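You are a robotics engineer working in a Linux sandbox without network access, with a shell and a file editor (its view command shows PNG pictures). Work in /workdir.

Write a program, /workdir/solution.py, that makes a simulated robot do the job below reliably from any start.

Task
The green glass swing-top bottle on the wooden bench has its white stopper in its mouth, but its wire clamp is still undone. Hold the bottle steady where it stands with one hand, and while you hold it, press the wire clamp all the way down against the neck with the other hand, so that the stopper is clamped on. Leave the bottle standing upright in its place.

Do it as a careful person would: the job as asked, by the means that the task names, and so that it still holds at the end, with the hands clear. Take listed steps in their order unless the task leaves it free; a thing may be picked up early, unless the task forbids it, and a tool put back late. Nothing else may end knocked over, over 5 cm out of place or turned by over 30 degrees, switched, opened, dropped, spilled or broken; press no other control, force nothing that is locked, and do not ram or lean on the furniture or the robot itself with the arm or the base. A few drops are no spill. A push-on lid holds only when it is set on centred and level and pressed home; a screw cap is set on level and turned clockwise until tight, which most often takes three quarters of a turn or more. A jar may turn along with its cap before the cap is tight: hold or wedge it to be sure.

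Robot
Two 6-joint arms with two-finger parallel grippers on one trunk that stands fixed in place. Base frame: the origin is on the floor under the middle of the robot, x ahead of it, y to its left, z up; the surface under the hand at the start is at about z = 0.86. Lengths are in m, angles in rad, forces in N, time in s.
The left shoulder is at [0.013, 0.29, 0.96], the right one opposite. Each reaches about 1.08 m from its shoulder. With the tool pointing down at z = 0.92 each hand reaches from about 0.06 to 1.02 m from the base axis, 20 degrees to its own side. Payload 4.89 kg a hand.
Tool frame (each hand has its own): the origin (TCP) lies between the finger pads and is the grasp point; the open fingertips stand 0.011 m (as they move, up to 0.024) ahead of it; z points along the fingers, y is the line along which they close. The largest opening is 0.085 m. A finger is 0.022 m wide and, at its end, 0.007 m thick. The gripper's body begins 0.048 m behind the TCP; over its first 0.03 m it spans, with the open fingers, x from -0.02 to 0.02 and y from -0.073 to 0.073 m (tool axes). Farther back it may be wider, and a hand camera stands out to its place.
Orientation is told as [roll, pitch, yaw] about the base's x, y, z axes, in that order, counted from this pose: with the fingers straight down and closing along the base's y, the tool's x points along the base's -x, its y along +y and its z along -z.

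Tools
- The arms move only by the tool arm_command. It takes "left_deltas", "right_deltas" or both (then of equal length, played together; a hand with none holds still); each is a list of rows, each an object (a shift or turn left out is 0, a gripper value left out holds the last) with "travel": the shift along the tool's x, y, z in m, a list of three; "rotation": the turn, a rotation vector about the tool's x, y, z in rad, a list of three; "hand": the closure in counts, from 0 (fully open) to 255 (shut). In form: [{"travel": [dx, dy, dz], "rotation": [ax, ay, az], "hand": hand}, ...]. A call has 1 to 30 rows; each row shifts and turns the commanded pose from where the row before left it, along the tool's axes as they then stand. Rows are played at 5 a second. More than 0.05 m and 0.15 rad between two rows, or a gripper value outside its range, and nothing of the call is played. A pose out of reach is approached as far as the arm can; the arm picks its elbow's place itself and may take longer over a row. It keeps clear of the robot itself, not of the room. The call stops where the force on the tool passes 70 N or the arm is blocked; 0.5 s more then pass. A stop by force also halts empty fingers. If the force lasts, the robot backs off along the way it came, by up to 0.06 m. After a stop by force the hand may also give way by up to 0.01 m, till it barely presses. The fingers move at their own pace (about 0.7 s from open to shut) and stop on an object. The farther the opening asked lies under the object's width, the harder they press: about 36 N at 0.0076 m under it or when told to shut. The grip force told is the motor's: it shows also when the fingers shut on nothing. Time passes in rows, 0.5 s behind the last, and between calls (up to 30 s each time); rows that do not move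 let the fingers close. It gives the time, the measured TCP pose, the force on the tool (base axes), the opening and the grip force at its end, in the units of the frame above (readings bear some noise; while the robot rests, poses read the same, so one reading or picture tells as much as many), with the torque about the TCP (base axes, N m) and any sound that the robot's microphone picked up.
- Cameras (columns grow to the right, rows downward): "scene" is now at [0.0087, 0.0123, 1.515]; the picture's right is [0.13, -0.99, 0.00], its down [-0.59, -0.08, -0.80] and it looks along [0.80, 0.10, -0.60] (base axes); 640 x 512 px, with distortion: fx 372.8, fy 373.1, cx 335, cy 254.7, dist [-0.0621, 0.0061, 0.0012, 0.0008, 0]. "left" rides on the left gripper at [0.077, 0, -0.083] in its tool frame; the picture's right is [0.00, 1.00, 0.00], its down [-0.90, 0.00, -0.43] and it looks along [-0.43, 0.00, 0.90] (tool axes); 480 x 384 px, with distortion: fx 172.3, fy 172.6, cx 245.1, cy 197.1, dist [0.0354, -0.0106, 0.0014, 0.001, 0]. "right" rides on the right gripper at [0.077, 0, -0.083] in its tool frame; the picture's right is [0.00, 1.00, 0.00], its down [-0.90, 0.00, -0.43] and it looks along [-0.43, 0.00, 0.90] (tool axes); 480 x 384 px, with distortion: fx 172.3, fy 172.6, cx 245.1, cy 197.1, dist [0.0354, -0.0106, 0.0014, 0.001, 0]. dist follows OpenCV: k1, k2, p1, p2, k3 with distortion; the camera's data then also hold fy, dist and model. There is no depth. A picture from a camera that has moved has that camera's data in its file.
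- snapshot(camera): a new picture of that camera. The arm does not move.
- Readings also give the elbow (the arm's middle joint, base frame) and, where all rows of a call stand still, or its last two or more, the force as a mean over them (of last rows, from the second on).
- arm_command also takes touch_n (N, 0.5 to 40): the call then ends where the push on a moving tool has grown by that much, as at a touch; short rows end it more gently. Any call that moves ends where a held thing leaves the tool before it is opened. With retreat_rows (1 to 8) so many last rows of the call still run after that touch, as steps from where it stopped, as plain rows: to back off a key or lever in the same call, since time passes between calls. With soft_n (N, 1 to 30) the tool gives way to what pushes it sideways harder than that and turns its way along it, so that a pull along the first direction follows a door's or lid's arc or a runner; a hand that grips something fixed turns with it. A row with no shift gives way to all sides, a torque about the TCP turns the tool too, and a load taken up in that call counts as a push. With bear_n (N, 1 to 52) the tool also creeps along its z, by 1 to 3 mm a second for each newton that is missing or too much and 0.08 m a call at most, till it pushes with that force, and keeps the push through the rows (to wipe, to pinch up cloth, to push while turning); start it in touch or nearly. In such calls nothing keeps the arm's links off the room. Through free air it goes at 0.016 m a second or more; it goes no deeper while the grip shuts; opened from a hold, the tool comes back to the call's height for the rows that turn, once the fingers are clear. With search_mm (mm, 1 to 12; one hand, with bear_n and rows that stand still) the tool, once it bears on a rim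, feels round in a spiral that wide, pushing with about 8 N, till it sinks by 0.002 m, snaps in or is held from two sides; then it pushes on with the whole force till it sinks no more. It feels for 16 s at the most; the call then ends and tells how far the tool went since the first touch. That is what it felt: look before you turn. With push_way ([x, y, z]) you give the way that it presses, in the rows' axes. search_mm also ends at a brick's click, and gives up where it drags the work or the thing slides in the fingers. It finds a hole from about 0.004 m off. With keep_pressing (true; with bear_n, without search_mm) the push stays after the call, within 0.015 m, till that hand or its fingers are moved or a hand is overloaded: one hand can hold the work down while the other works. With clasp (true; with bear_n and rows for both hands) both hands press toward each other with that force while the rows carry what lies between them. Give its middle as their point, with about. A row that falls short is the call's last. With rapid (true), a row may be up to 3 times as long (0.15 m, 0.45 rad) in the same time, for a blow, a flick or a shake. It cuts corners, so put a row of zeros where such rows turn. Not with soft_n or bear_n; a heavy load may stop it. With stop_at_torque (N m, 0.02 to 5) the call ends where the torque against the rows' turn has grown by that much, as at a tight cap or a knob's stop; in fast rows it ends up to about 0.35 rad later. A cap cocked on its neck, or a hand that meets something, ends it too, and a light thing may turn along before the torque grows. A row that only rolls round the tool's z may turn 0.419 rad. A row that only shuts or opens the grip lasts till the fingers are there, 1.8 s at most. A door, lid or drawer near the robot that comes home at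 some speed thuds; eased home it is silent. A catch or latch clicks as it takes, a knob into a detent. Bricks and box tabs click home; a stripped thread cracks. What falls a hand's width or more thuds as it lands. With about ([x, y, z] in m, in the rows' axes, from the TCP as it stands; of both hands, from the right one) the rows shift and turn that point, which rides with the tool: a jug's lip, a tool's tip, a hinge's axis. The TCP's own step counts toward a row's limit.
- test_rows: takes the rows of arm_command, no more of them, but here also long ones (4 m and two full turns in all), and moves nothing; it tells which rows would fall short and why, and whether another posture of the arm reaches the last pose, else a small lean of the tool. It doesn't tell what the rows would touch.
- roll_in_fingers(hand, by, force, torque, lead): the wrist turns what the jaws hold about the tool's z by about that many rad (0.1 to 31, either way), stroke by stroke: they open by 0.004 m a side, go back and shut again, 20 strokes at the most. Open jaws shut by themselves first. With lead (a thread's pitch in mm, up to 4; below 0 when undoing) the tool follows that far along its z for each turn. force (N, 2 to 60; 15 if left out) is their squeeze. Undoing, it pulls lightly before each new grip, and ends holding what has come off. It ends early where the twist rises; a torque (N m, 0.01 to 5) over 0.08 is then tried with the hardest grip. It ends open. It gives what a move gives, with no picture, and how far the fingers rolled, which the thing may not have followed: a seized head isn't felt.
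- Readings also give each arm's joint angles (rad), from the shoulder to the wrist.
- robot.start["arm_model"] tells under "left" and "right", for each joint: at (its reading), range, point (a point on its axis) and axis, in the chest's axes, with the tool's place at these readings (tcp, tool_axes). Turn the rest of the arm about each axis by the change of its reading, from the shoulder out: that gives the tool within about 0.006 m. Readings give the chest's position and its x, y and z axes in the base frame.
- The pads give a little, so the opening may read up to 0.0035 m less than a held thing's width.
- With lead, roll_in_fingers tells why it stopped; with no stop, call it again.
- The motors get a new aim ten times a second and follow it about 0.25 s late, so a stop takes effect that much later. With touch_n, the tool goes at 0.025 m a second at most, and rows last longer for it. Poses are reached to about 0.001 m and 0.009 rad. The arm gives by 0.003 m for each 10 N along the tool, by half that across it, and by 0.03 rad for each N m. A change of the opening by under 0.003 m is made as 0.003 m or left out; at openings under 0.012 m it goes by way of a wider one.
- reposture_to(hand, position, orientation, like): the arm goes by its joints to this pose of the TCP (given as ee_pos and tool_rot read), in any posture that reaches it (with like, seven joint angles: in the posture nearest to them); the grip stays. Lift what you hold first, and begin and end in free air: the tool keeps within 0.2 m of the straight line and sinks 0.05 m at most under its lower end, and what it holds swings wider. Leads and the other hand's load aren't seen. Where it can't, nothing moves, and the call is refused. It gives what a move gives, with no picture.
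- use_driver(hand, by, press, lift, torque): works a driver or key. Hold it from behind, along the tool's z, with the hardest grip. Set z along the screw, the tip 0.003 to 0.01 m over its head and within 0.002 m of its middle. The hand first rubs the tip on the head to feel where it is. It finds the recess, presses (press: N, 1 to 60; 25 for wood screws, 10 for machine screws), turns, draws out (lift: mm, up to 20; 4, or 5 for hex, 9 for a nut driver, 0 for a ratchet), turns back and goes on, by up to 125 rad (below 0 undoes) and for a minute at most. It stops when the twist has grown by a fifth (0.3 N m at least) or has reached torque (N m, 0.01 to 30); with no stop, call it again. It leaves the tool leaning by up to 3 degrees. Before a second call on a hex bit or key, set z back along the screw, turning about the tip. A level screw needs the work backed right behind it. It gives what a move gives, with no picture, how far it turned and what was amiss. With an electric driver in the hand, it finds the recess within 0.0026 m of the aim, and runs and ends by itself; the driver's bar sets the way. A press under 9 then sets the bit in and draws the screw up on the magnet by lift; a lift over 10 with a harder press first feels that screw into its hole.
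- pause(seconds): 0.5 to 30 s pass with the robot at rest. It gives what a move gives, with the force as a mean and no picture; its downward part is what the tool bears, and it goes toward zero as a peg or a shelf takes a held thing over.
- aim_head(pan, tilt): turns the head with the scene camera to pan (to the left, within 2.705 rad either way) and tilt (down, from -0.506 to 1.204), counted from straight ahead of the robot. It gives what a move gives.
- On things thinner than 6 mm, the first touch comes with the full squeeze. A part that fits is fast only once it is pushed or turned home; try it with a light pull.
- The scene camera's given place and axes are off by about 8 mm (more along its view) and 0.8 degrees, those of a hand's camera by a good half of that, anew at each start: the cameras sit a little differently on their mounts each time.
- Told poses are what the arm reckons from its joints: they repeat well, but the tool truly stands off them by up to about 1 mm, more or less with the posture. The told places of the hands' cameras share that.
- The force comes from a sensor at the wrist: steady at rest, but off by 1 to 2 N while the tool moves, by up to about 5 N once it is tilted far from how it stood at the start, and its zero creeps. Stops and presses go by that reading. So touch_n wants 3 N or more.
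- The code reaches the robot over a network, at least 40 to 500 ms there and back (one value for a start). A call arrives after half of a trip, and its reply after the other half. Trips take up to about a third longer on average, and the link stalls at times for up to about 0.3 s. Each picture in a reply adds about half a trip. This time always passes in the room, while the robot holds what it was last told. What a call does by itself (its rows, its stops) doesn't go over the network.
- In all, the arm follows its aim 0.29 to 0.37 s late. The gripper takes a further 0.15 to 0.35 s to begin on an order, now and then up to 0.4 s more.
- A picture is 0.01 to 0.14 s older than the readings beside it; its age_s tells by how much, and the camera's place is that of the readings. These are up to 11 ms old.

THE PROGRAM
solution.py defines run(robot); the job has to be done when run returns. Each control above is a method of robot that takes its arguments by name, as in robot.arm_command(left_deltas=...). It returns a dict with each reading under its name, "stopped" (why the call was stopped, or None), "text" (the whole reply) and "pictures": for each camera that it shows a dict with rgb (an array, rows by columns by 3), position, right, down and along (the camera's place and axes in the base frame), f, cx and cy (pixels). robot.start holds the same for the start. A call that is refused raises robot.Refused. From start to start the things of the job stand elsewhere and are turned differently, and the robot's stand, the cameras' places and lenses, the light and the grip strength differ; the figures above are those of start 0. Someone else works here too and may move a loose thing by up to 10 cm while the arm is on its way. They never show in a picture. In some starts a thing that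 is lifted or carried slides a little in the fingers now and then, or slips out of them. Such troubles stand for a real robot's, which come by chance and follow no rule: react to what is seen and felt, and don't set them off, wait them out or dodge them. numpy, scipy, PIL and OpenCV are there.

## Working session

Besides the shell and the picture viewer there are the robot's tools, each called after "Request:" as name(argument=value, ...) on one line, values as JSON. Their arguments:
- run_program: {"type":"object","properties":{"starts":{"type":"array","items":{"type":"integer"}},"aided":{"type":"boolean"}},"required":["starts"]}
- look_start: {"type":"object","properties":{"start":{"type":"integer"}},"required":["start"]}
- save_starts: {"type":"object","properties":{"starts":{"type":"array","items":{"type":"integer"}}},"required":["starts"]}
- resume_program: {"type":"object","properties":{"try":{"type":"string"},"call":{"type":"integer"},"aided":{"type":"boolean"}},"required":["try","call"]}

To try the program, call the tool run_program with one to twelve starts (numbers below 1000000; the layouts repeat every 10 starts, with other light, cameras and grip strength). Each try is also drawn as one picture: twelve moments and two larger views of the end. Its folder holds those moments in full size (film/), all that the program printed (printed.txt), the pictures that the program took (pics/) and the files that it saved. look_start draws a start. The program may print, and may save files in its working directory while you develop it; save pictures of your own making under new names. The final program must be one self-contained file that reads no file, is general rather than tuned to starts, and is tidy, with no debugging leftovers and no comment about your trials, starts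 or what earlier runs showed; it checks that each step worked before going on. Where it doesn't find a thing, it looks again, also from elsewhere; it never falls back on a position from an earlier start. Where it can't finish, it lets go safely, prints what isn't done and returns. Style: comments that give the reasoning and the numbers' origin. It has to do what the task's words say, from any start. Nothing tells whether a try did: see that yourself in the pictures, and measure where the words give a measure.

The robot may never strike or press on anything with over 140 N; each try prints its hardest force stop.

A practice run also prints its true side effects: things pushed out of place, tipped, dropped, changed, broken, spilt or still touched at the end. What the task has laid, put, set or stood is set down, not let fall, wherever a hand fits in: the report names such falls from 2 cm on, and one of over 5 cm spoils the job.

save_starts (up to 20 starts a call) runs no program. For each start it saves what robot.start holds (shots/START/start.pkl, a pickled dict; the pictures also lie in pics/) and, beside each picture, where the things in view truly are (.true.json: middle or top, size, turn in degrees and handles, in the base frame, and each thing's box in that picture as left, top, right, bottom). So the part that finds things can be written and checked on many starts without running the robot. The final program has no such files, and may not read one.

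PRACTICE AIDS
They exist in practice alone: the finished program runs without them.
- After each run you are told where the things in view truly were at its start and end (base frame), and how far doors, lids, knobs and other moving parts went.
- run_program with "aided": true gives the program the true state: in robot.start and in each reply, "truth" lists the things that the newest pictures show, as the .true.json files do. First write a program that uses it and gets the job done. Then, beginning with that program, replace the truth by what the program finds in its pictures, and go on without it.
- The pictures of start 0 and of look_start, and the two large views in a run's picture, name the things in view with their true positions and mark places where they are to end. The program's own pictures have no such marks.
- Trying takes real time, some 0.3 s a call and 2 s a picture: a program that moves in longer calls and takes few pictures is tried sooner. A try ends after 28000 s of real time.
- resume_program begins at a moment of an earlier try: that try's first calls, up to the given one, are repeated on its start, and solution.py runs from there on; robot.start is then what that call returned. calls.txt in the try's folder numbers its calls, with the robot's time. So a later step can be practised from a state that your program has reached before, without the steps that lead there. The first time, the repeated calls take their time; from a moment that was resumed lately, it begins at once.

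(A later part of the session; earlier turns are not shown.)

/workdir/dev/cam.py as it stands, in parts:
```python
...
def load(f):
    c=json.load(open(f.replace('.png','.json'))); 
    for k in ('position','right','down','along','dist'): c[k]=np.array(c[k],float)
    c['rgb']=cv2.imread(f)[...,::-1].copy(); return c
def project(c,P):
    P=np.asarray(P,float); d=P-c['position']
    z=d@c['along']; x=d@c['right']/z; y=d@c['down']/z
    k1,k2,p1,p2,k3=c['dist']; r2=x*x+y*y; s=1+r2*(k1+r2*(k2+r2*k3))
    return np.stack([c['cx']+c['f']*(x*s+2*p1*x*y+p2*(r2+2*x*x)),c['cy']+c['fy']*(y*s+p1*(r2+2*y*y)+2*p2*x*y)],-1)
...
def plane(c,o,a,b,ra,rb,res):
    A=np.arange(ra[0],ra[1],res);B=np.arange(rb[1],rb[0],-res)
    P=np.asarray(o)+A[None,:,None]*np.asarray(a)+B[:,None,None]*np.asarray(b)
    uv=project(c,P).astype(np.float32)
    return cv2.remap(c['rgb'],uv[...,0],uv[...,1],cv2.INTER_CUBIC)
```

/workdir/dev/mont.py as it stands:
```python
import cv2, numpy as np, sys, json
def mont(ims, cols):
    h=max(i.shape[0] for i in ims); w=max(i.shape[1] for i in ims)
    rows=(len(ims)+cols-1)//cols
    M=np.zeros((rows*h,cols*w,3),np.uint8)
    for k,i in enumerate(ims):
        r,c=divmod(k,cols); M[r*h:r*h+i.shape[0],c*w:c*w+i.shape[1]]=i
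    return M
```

View /workdir/view/a.png

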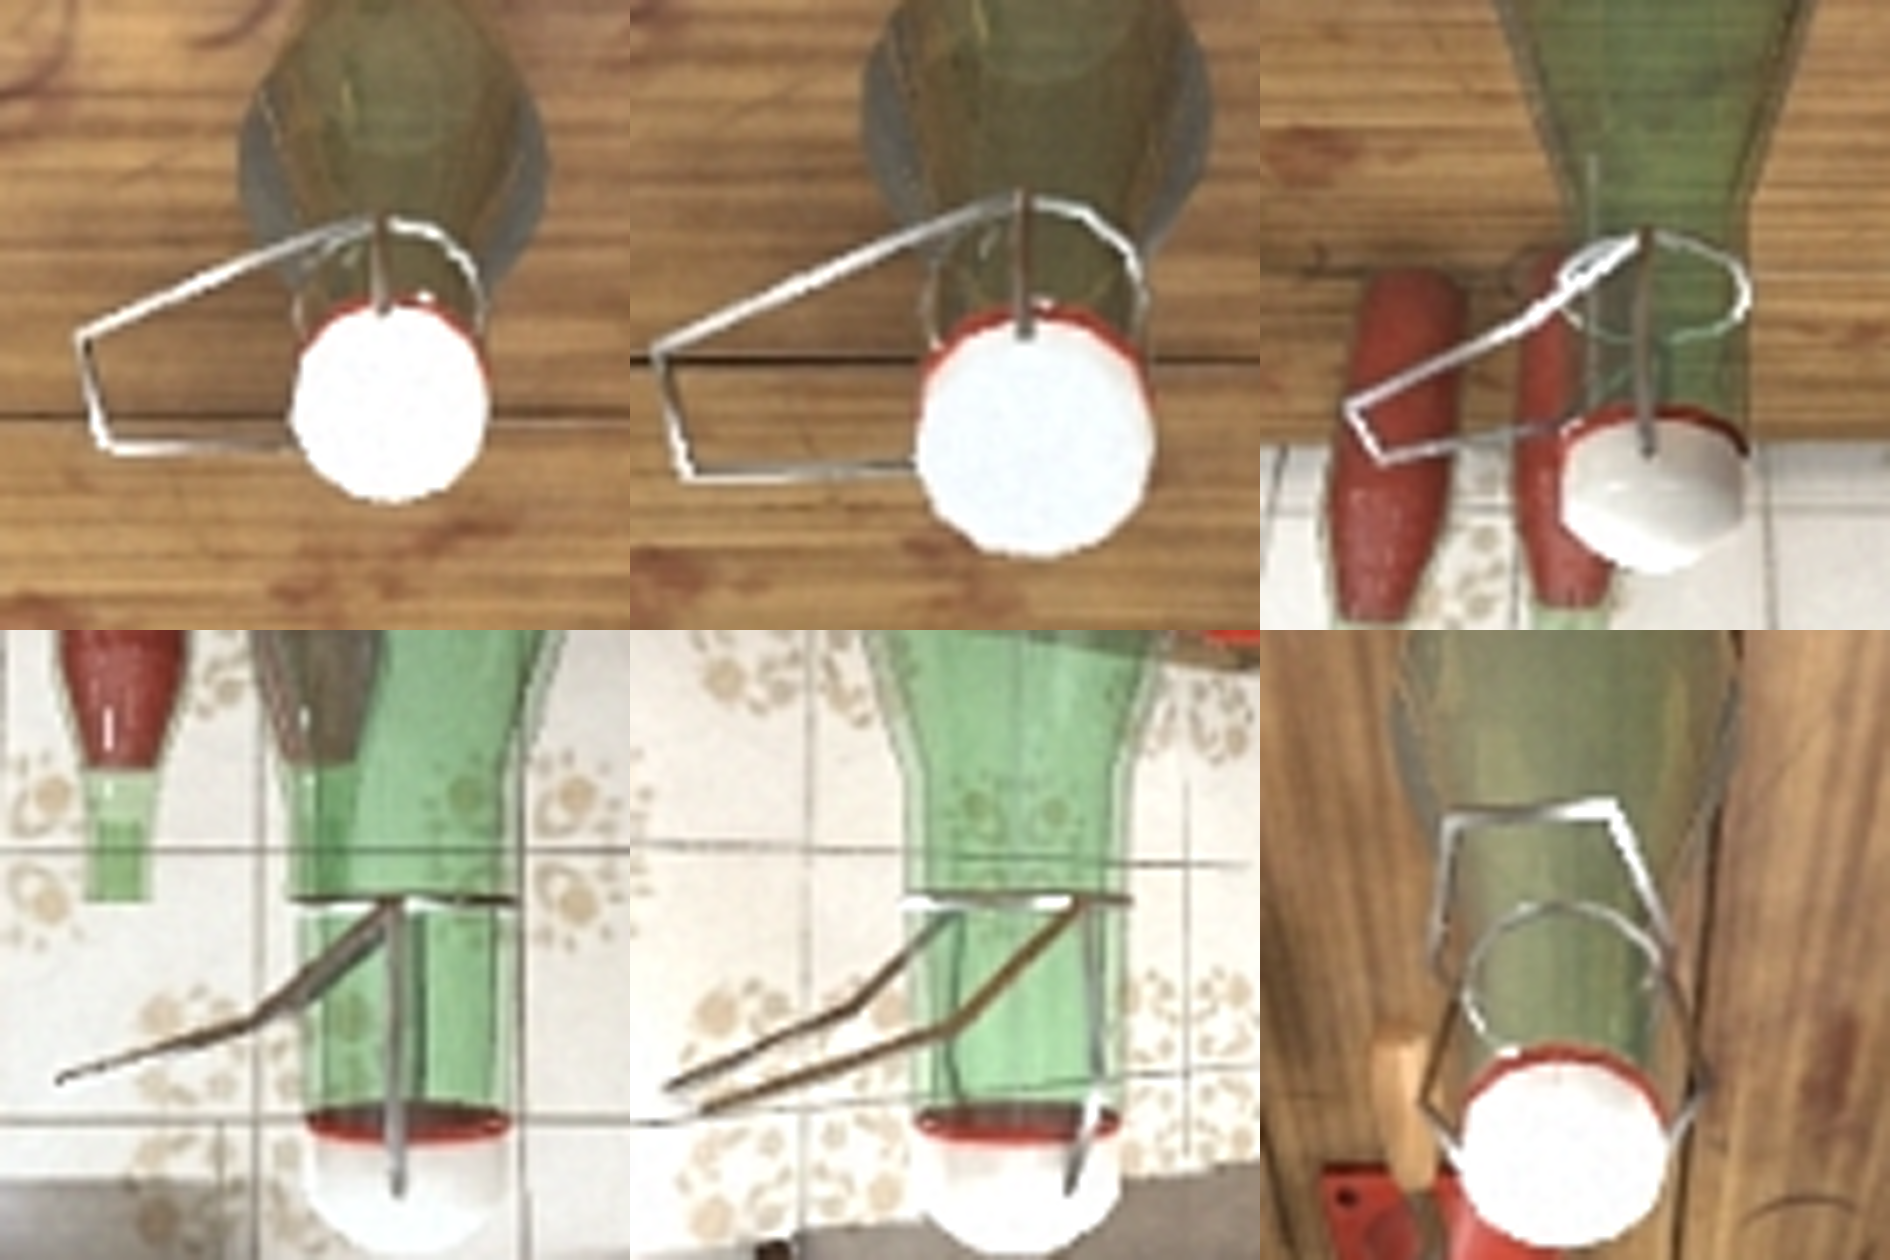

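View /workdir/view/b.png

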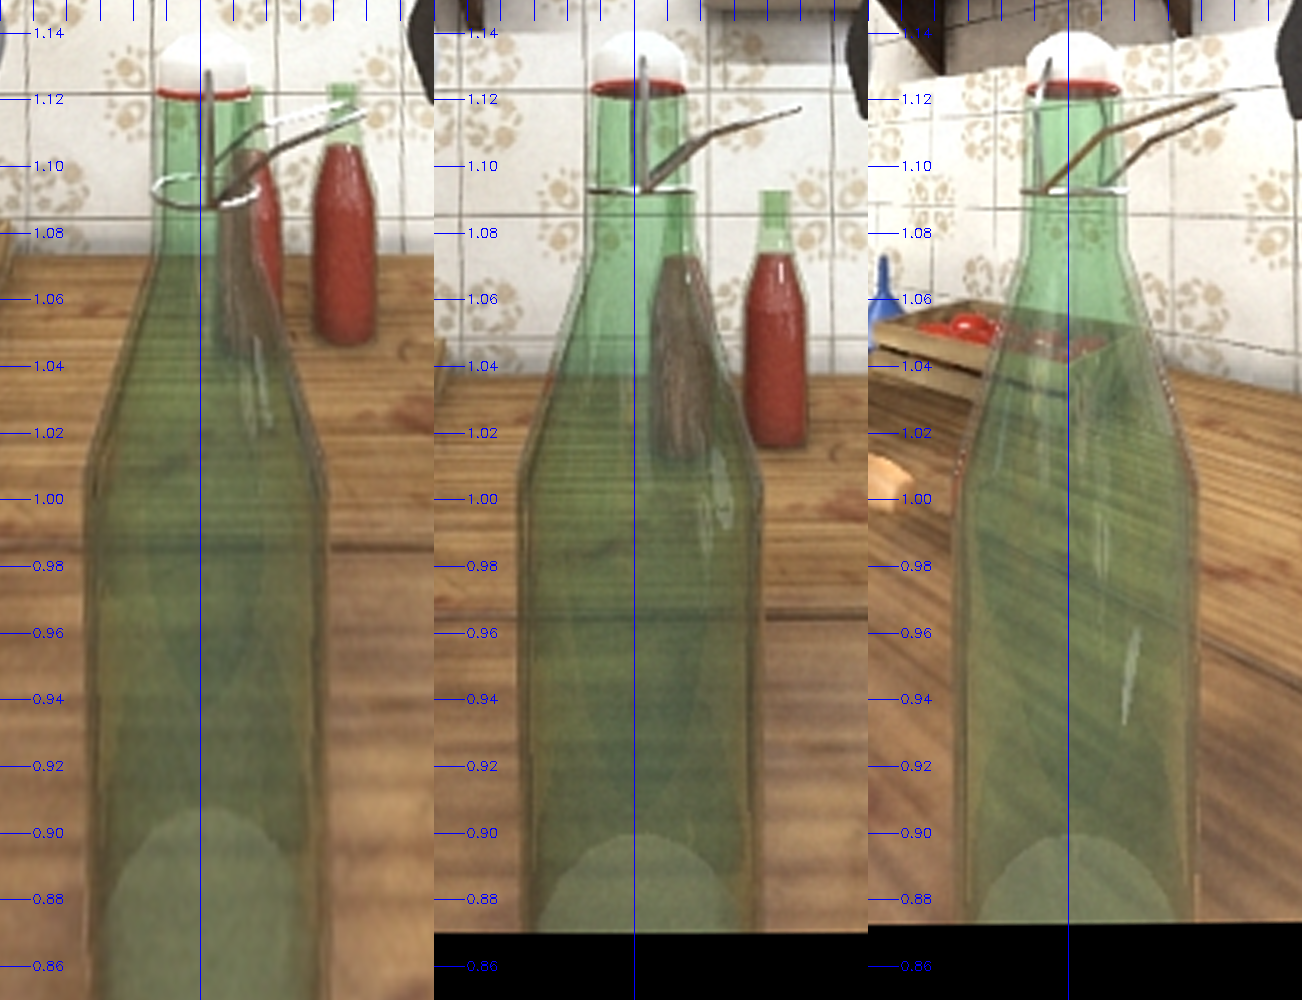

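```bash
cd /workdir; python3 -c "
import sys; sys.path.insert(0,'dev')
from mont import *; from cam import *
import pickle
from scipy.spatial.transform import Rotation as Rot
ims=[]
for i in range(12):
  s=pickle.load(open(f'shots/{i}/start.pkl','rb'))
  for h in ('left','right')[i%2:i%2+1]:
    c=s['pictures'][h]; R=Rot.from_euler('xyz',s[h+'_tool_rot']).as_matrix()@np.diag([-1.,1,-1]); p=np.array(s[h+'_ee_pos'])
    print(i,h,np.round(R.T@(c['position']-p),4),np.round(R.T@c['along'],4),c['f'],c['cx'],c['cy'],c['dist'])
    m=cv2.resize(c['rgb'][215:325,125:365,::-1],None,fx=2.6,fy=2.6,interpolation=cv2.INTER_CUBIC)
    for sy in (-1,1):
      for P in ([.011,.0425,.011],[-.011,.0425,.011],[.011,.0495,.011],[.011,.0425,-.0265],[-.011,.0425,-.0265]):
        u=(project(c,p+R@(np.array(P)*[1,sy,1]))-[125,215]+.5)*2.6-.5
        cv2.circle(m,tuple(np.round(u).astype(int)),2,(0,255,0),-1)
    ims.append(m)
cv2.imwrite('view/a.png',mont(ims,3))
ims=[]
for n in ('012','017'):
    c=load(f'runs/002_start8/pics/{n}_right.png')
for f,name in (('runs/002_start8/pics/012_right.png',0),('shots/4/pics/000_scene.png',1)):
    c=load(f); o=[.538,.184,0] if name==0 else [.588,.184,0]
    m=plane(c,o,[0,-1,0],[0,0,1],(-.3,.14),(.84,1.22),.0007)[...,::-1].copy()
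    for z in np.arange(.86,1.22,.02):
        y=int((1.22-z)/.0007); cv2.line(m,(0,y),(10,y),(255,0,0),1); cv2.putText(m,'%.2f'%z,(12,y+4),0,.4,(255,0,0),1)
    for x in np.arange(-.28,.14,.04):
        u=int((x+.3)/.0007); cv2.line(m,(u,0),(u,20 if abs(x)>1e-6 else 1000),(255,0,0),1); cv2.putText(m,'%.2f'%-x,(u-15,32),0,.4,(255,0,0),1)
    ims.append(m)
cv2.imwrite('view/b.png',mont(ims,2))
"
```

```text
0 left [ 0.0773 -0.0004 -0.0833] [-4.299e-01  4.000e-04  9.029e-01] 172.3 245.1 197.1 [ 0.0354 -0.0106  0.0014  0.001   0.    ]
1 right [ 0.0776  0.001  -0.0832] [-4.312e-01 -9.000e-04  9.023e-01] 172.3 245.1 197.1 [ 0.0354 -0.0106  0.0014  0.001   0.    ]
2 left [ 0.0762  0.0006 -0.0832] [-4.293e-01 -4.000e-04  9.032e-01] 172.3 245.1 197.1 [ 0.0354 -0.0106  0.0014  0.001   0.    ]
3 right [ 0.0757 -0.0001 -0.0835] [-0.4301 -0.0014  0.9027] 172.3 245.1 197.1 [ 0.0354 -0.0106  0.0014  0.001   0.    ]
4 left [ 0.0768  0.0007 -0.0831] [-4.304e-01 -3.000e-04  9.026e-01] 172.3 245.1 197.1 [ 0.0354 -0.0106  0.0014  0.001   0.    ]
5 right [ 0.0775  0.0007 -0.0834] [-0.4307  0.      0.9025] 172.3 245.1 197.1 [ 0.0354 -0.0106  0.0014  0.001   0.    ]
6 left [ 0.076  -0.0001 -0.0832] [-4.305e-01 -6.000e-04  9.025e-01] 172.3 245.1 197.1 [ 0.0354 -0.0106  0.0014  0.001   0.    ]
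7 right [ 0.077   0.001  -0.0833] [-4.315e-01 -3.000e-04  9.022e-01] 172.3 245.1 197.1 [ 0.0354 -0.0106  0.0014  0.001   0.    ]
8 left [ 0.0764 -0.0003 -0.083 ] [-4.308e-01  1.000e-04  9.025e-01] 172.3 245.1 197.1 [ 0.0354 -0.0106  0.0014  0.001   0.    ]
9 right [ 0.0761 -0.0006 -0.0835] [-0.4292  0.0014  0.9032] 172.3 245.1 197.1 [ 0.0354 -0.0106  0.0014  0.001   0.    ]
10 left [ 0.0763 -0.0002 -0.0831] [-4.315e-01 -1.000e-04  9.021e-01] 172.3 245.1 197.1 [ 0.0354 -0.0106  0.0014  0.001   0.    ]
11 right [ 0.0757 -0.0004 -0.0835] [-0.4301 -0.0015  0.9028] 172.3 245.1 197.1 [ 0.0354 -0.0106  0.0014  0.001   0.    ]
```

View /workdir/view/a.png

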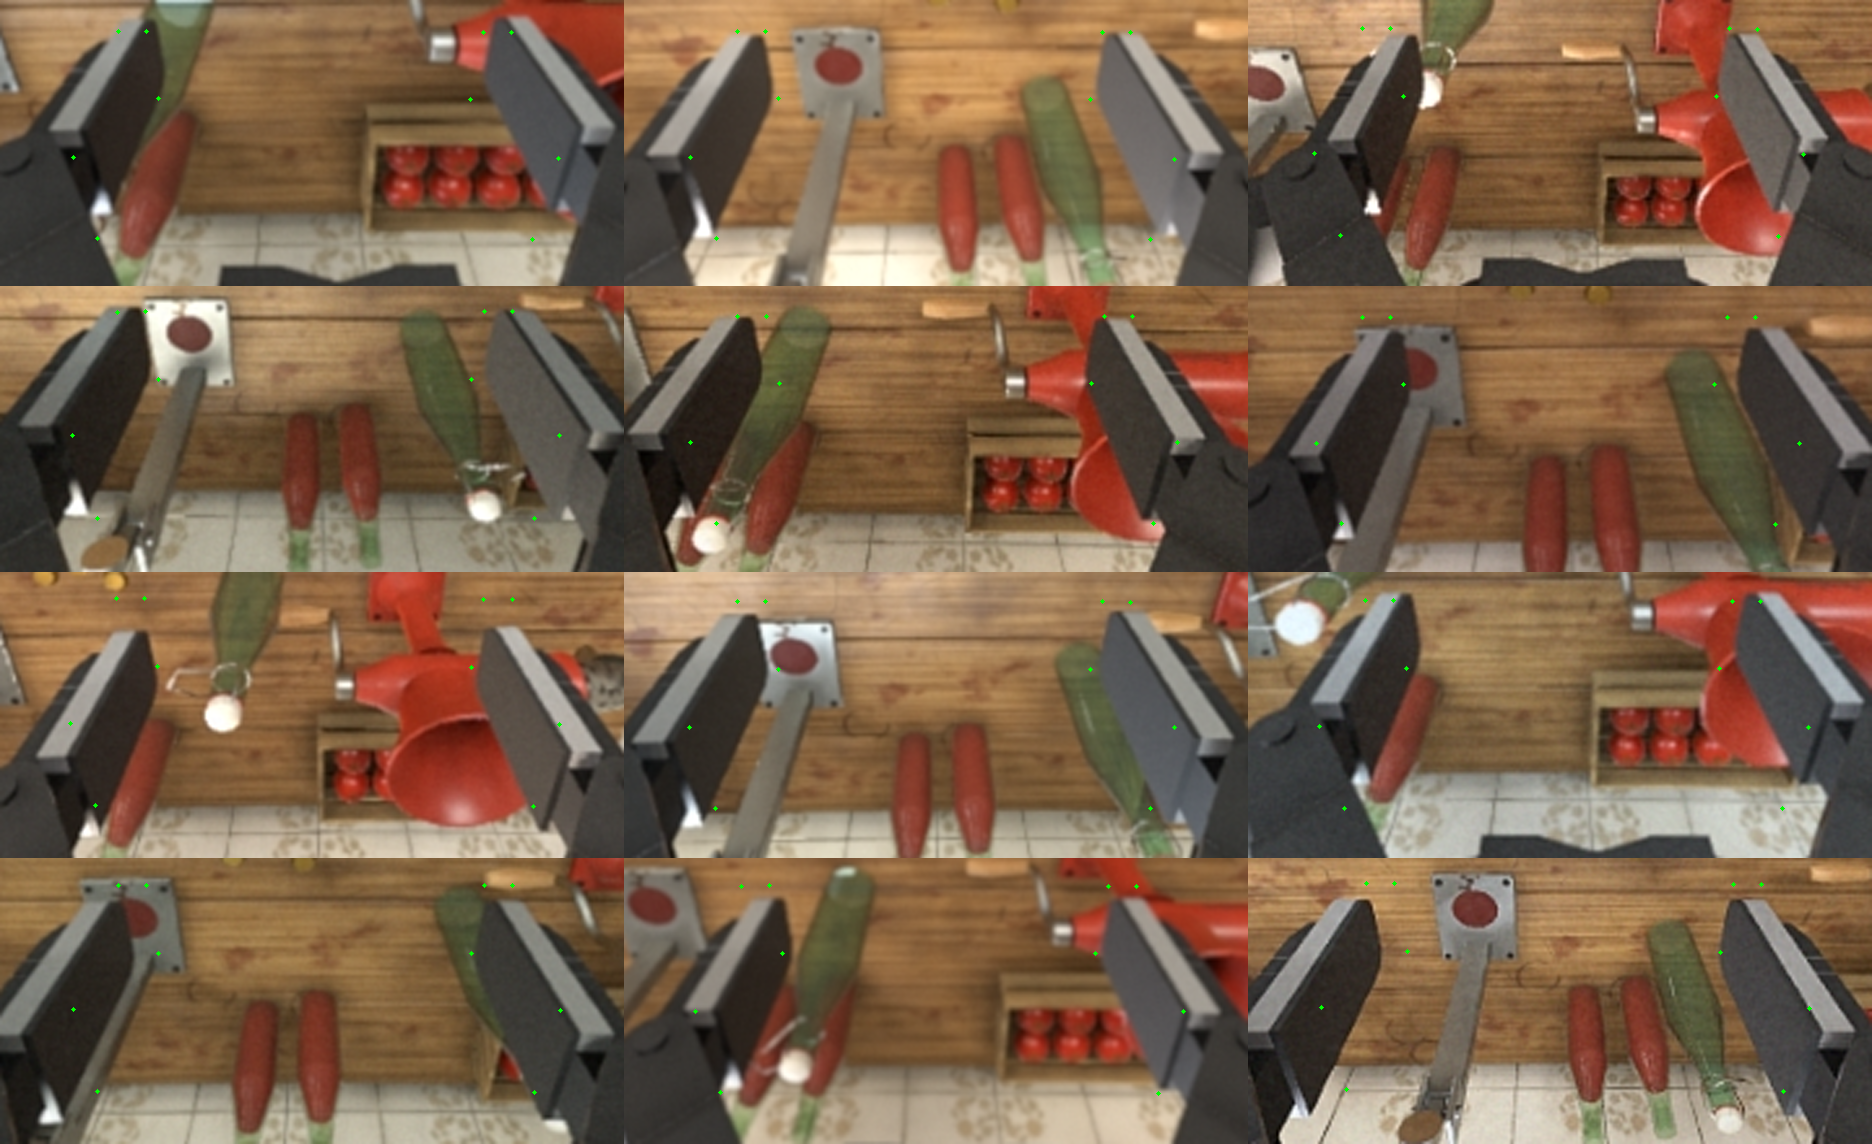

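View /workdir/view/b.png

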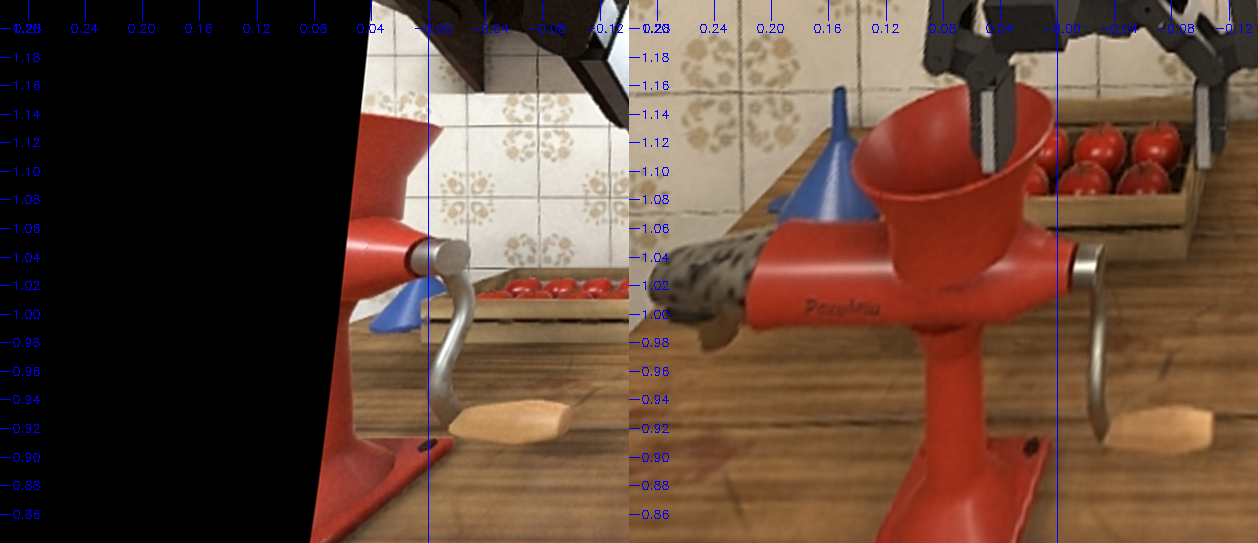

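```bash
cd /workdir; cat > dev/m1.py <<'EOF'
import sys; sys.path.insert(0,'dev')
from mont import *; from cam import *
def grid(c,o,a,b,ra,rb,res,step=.04):
    m=plane(c,o,a,b,ra,rb,res)[...,::-1].copy()
    for z in np.arange(np.ceil(rb[0]/step)*step,rb[1],step):
        y=int((rb[1]-z)/res); cv2.line(m,(0,y),(10,y),(255,0,0),1); cv2.putText(m,'%.2f'%z,(12,y+4),0,.4,(255,0,0),1)
    for x in np.arange(np.ceil(ra[0]/step)*step,ra[1],step):
        u=int((x-ra[0])/res); cv2.line(m,(u,0),(u,20),(255,0,0),1); cv2.putText(m,'%.2f'%x,(u-15,32),0,.35,(255,0,0),1)
    return m
if __name__=='__main__':
    ims=[]
    c=load('shots/6/pics/000_scene.png'); ims.append(grid(c,[0,-.3,0],[1,0,0],[0,0,1],(.5,.9),(.84,1.54),.001))
    c=load('shots/9/pics/000_scene.png'); ims.append(grid(c,[0,-.35,0],[1,0,0],[0,0,1],(.5,.9),(.84,1.54),.001))
    c=load('runs/002_start8/pics/012_right.png'); ims.append(grid(c,[0.05,-.35,0],[1,0,0],[0,0,1],(.4,.8),(.84,1.54),.001))
    c=load('runs/002_start8/pics/003_right.png'); ims.append(grid(c,[0.05,0.05,.86],[0,-1,0],[1,0,0],(-.5,.6),(.2,1.1),.0013,.1))
    ims[3]=ims[3][:700]
    cv2.imwrite('view/a.png',np.hstack([np.pad(m,((0,710-m.shape[0]),(0,4),(0,0))) for m in ims]))
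EOF
python3 dev/m1.py; python3 -c "
import sys; sys.path.insert(0,'dev')
from mont import *
ims=[cv2.resize(cv2.imread('shots/7/pics/000_scene.png')[0:300,330:640],None,fx=3,fy=3,interpolation=cv2.INTER_CUBIC),cv2.resize(cv2.imread('shots/19/pics/000_scene.png')[0:300,200:510],None,fx=3,fy=3,interpolation=cv2.INTER_CUBIC)]
cv2.imwrite('view/b.png',mont(ims,2))"
```

```text
(no output)
```

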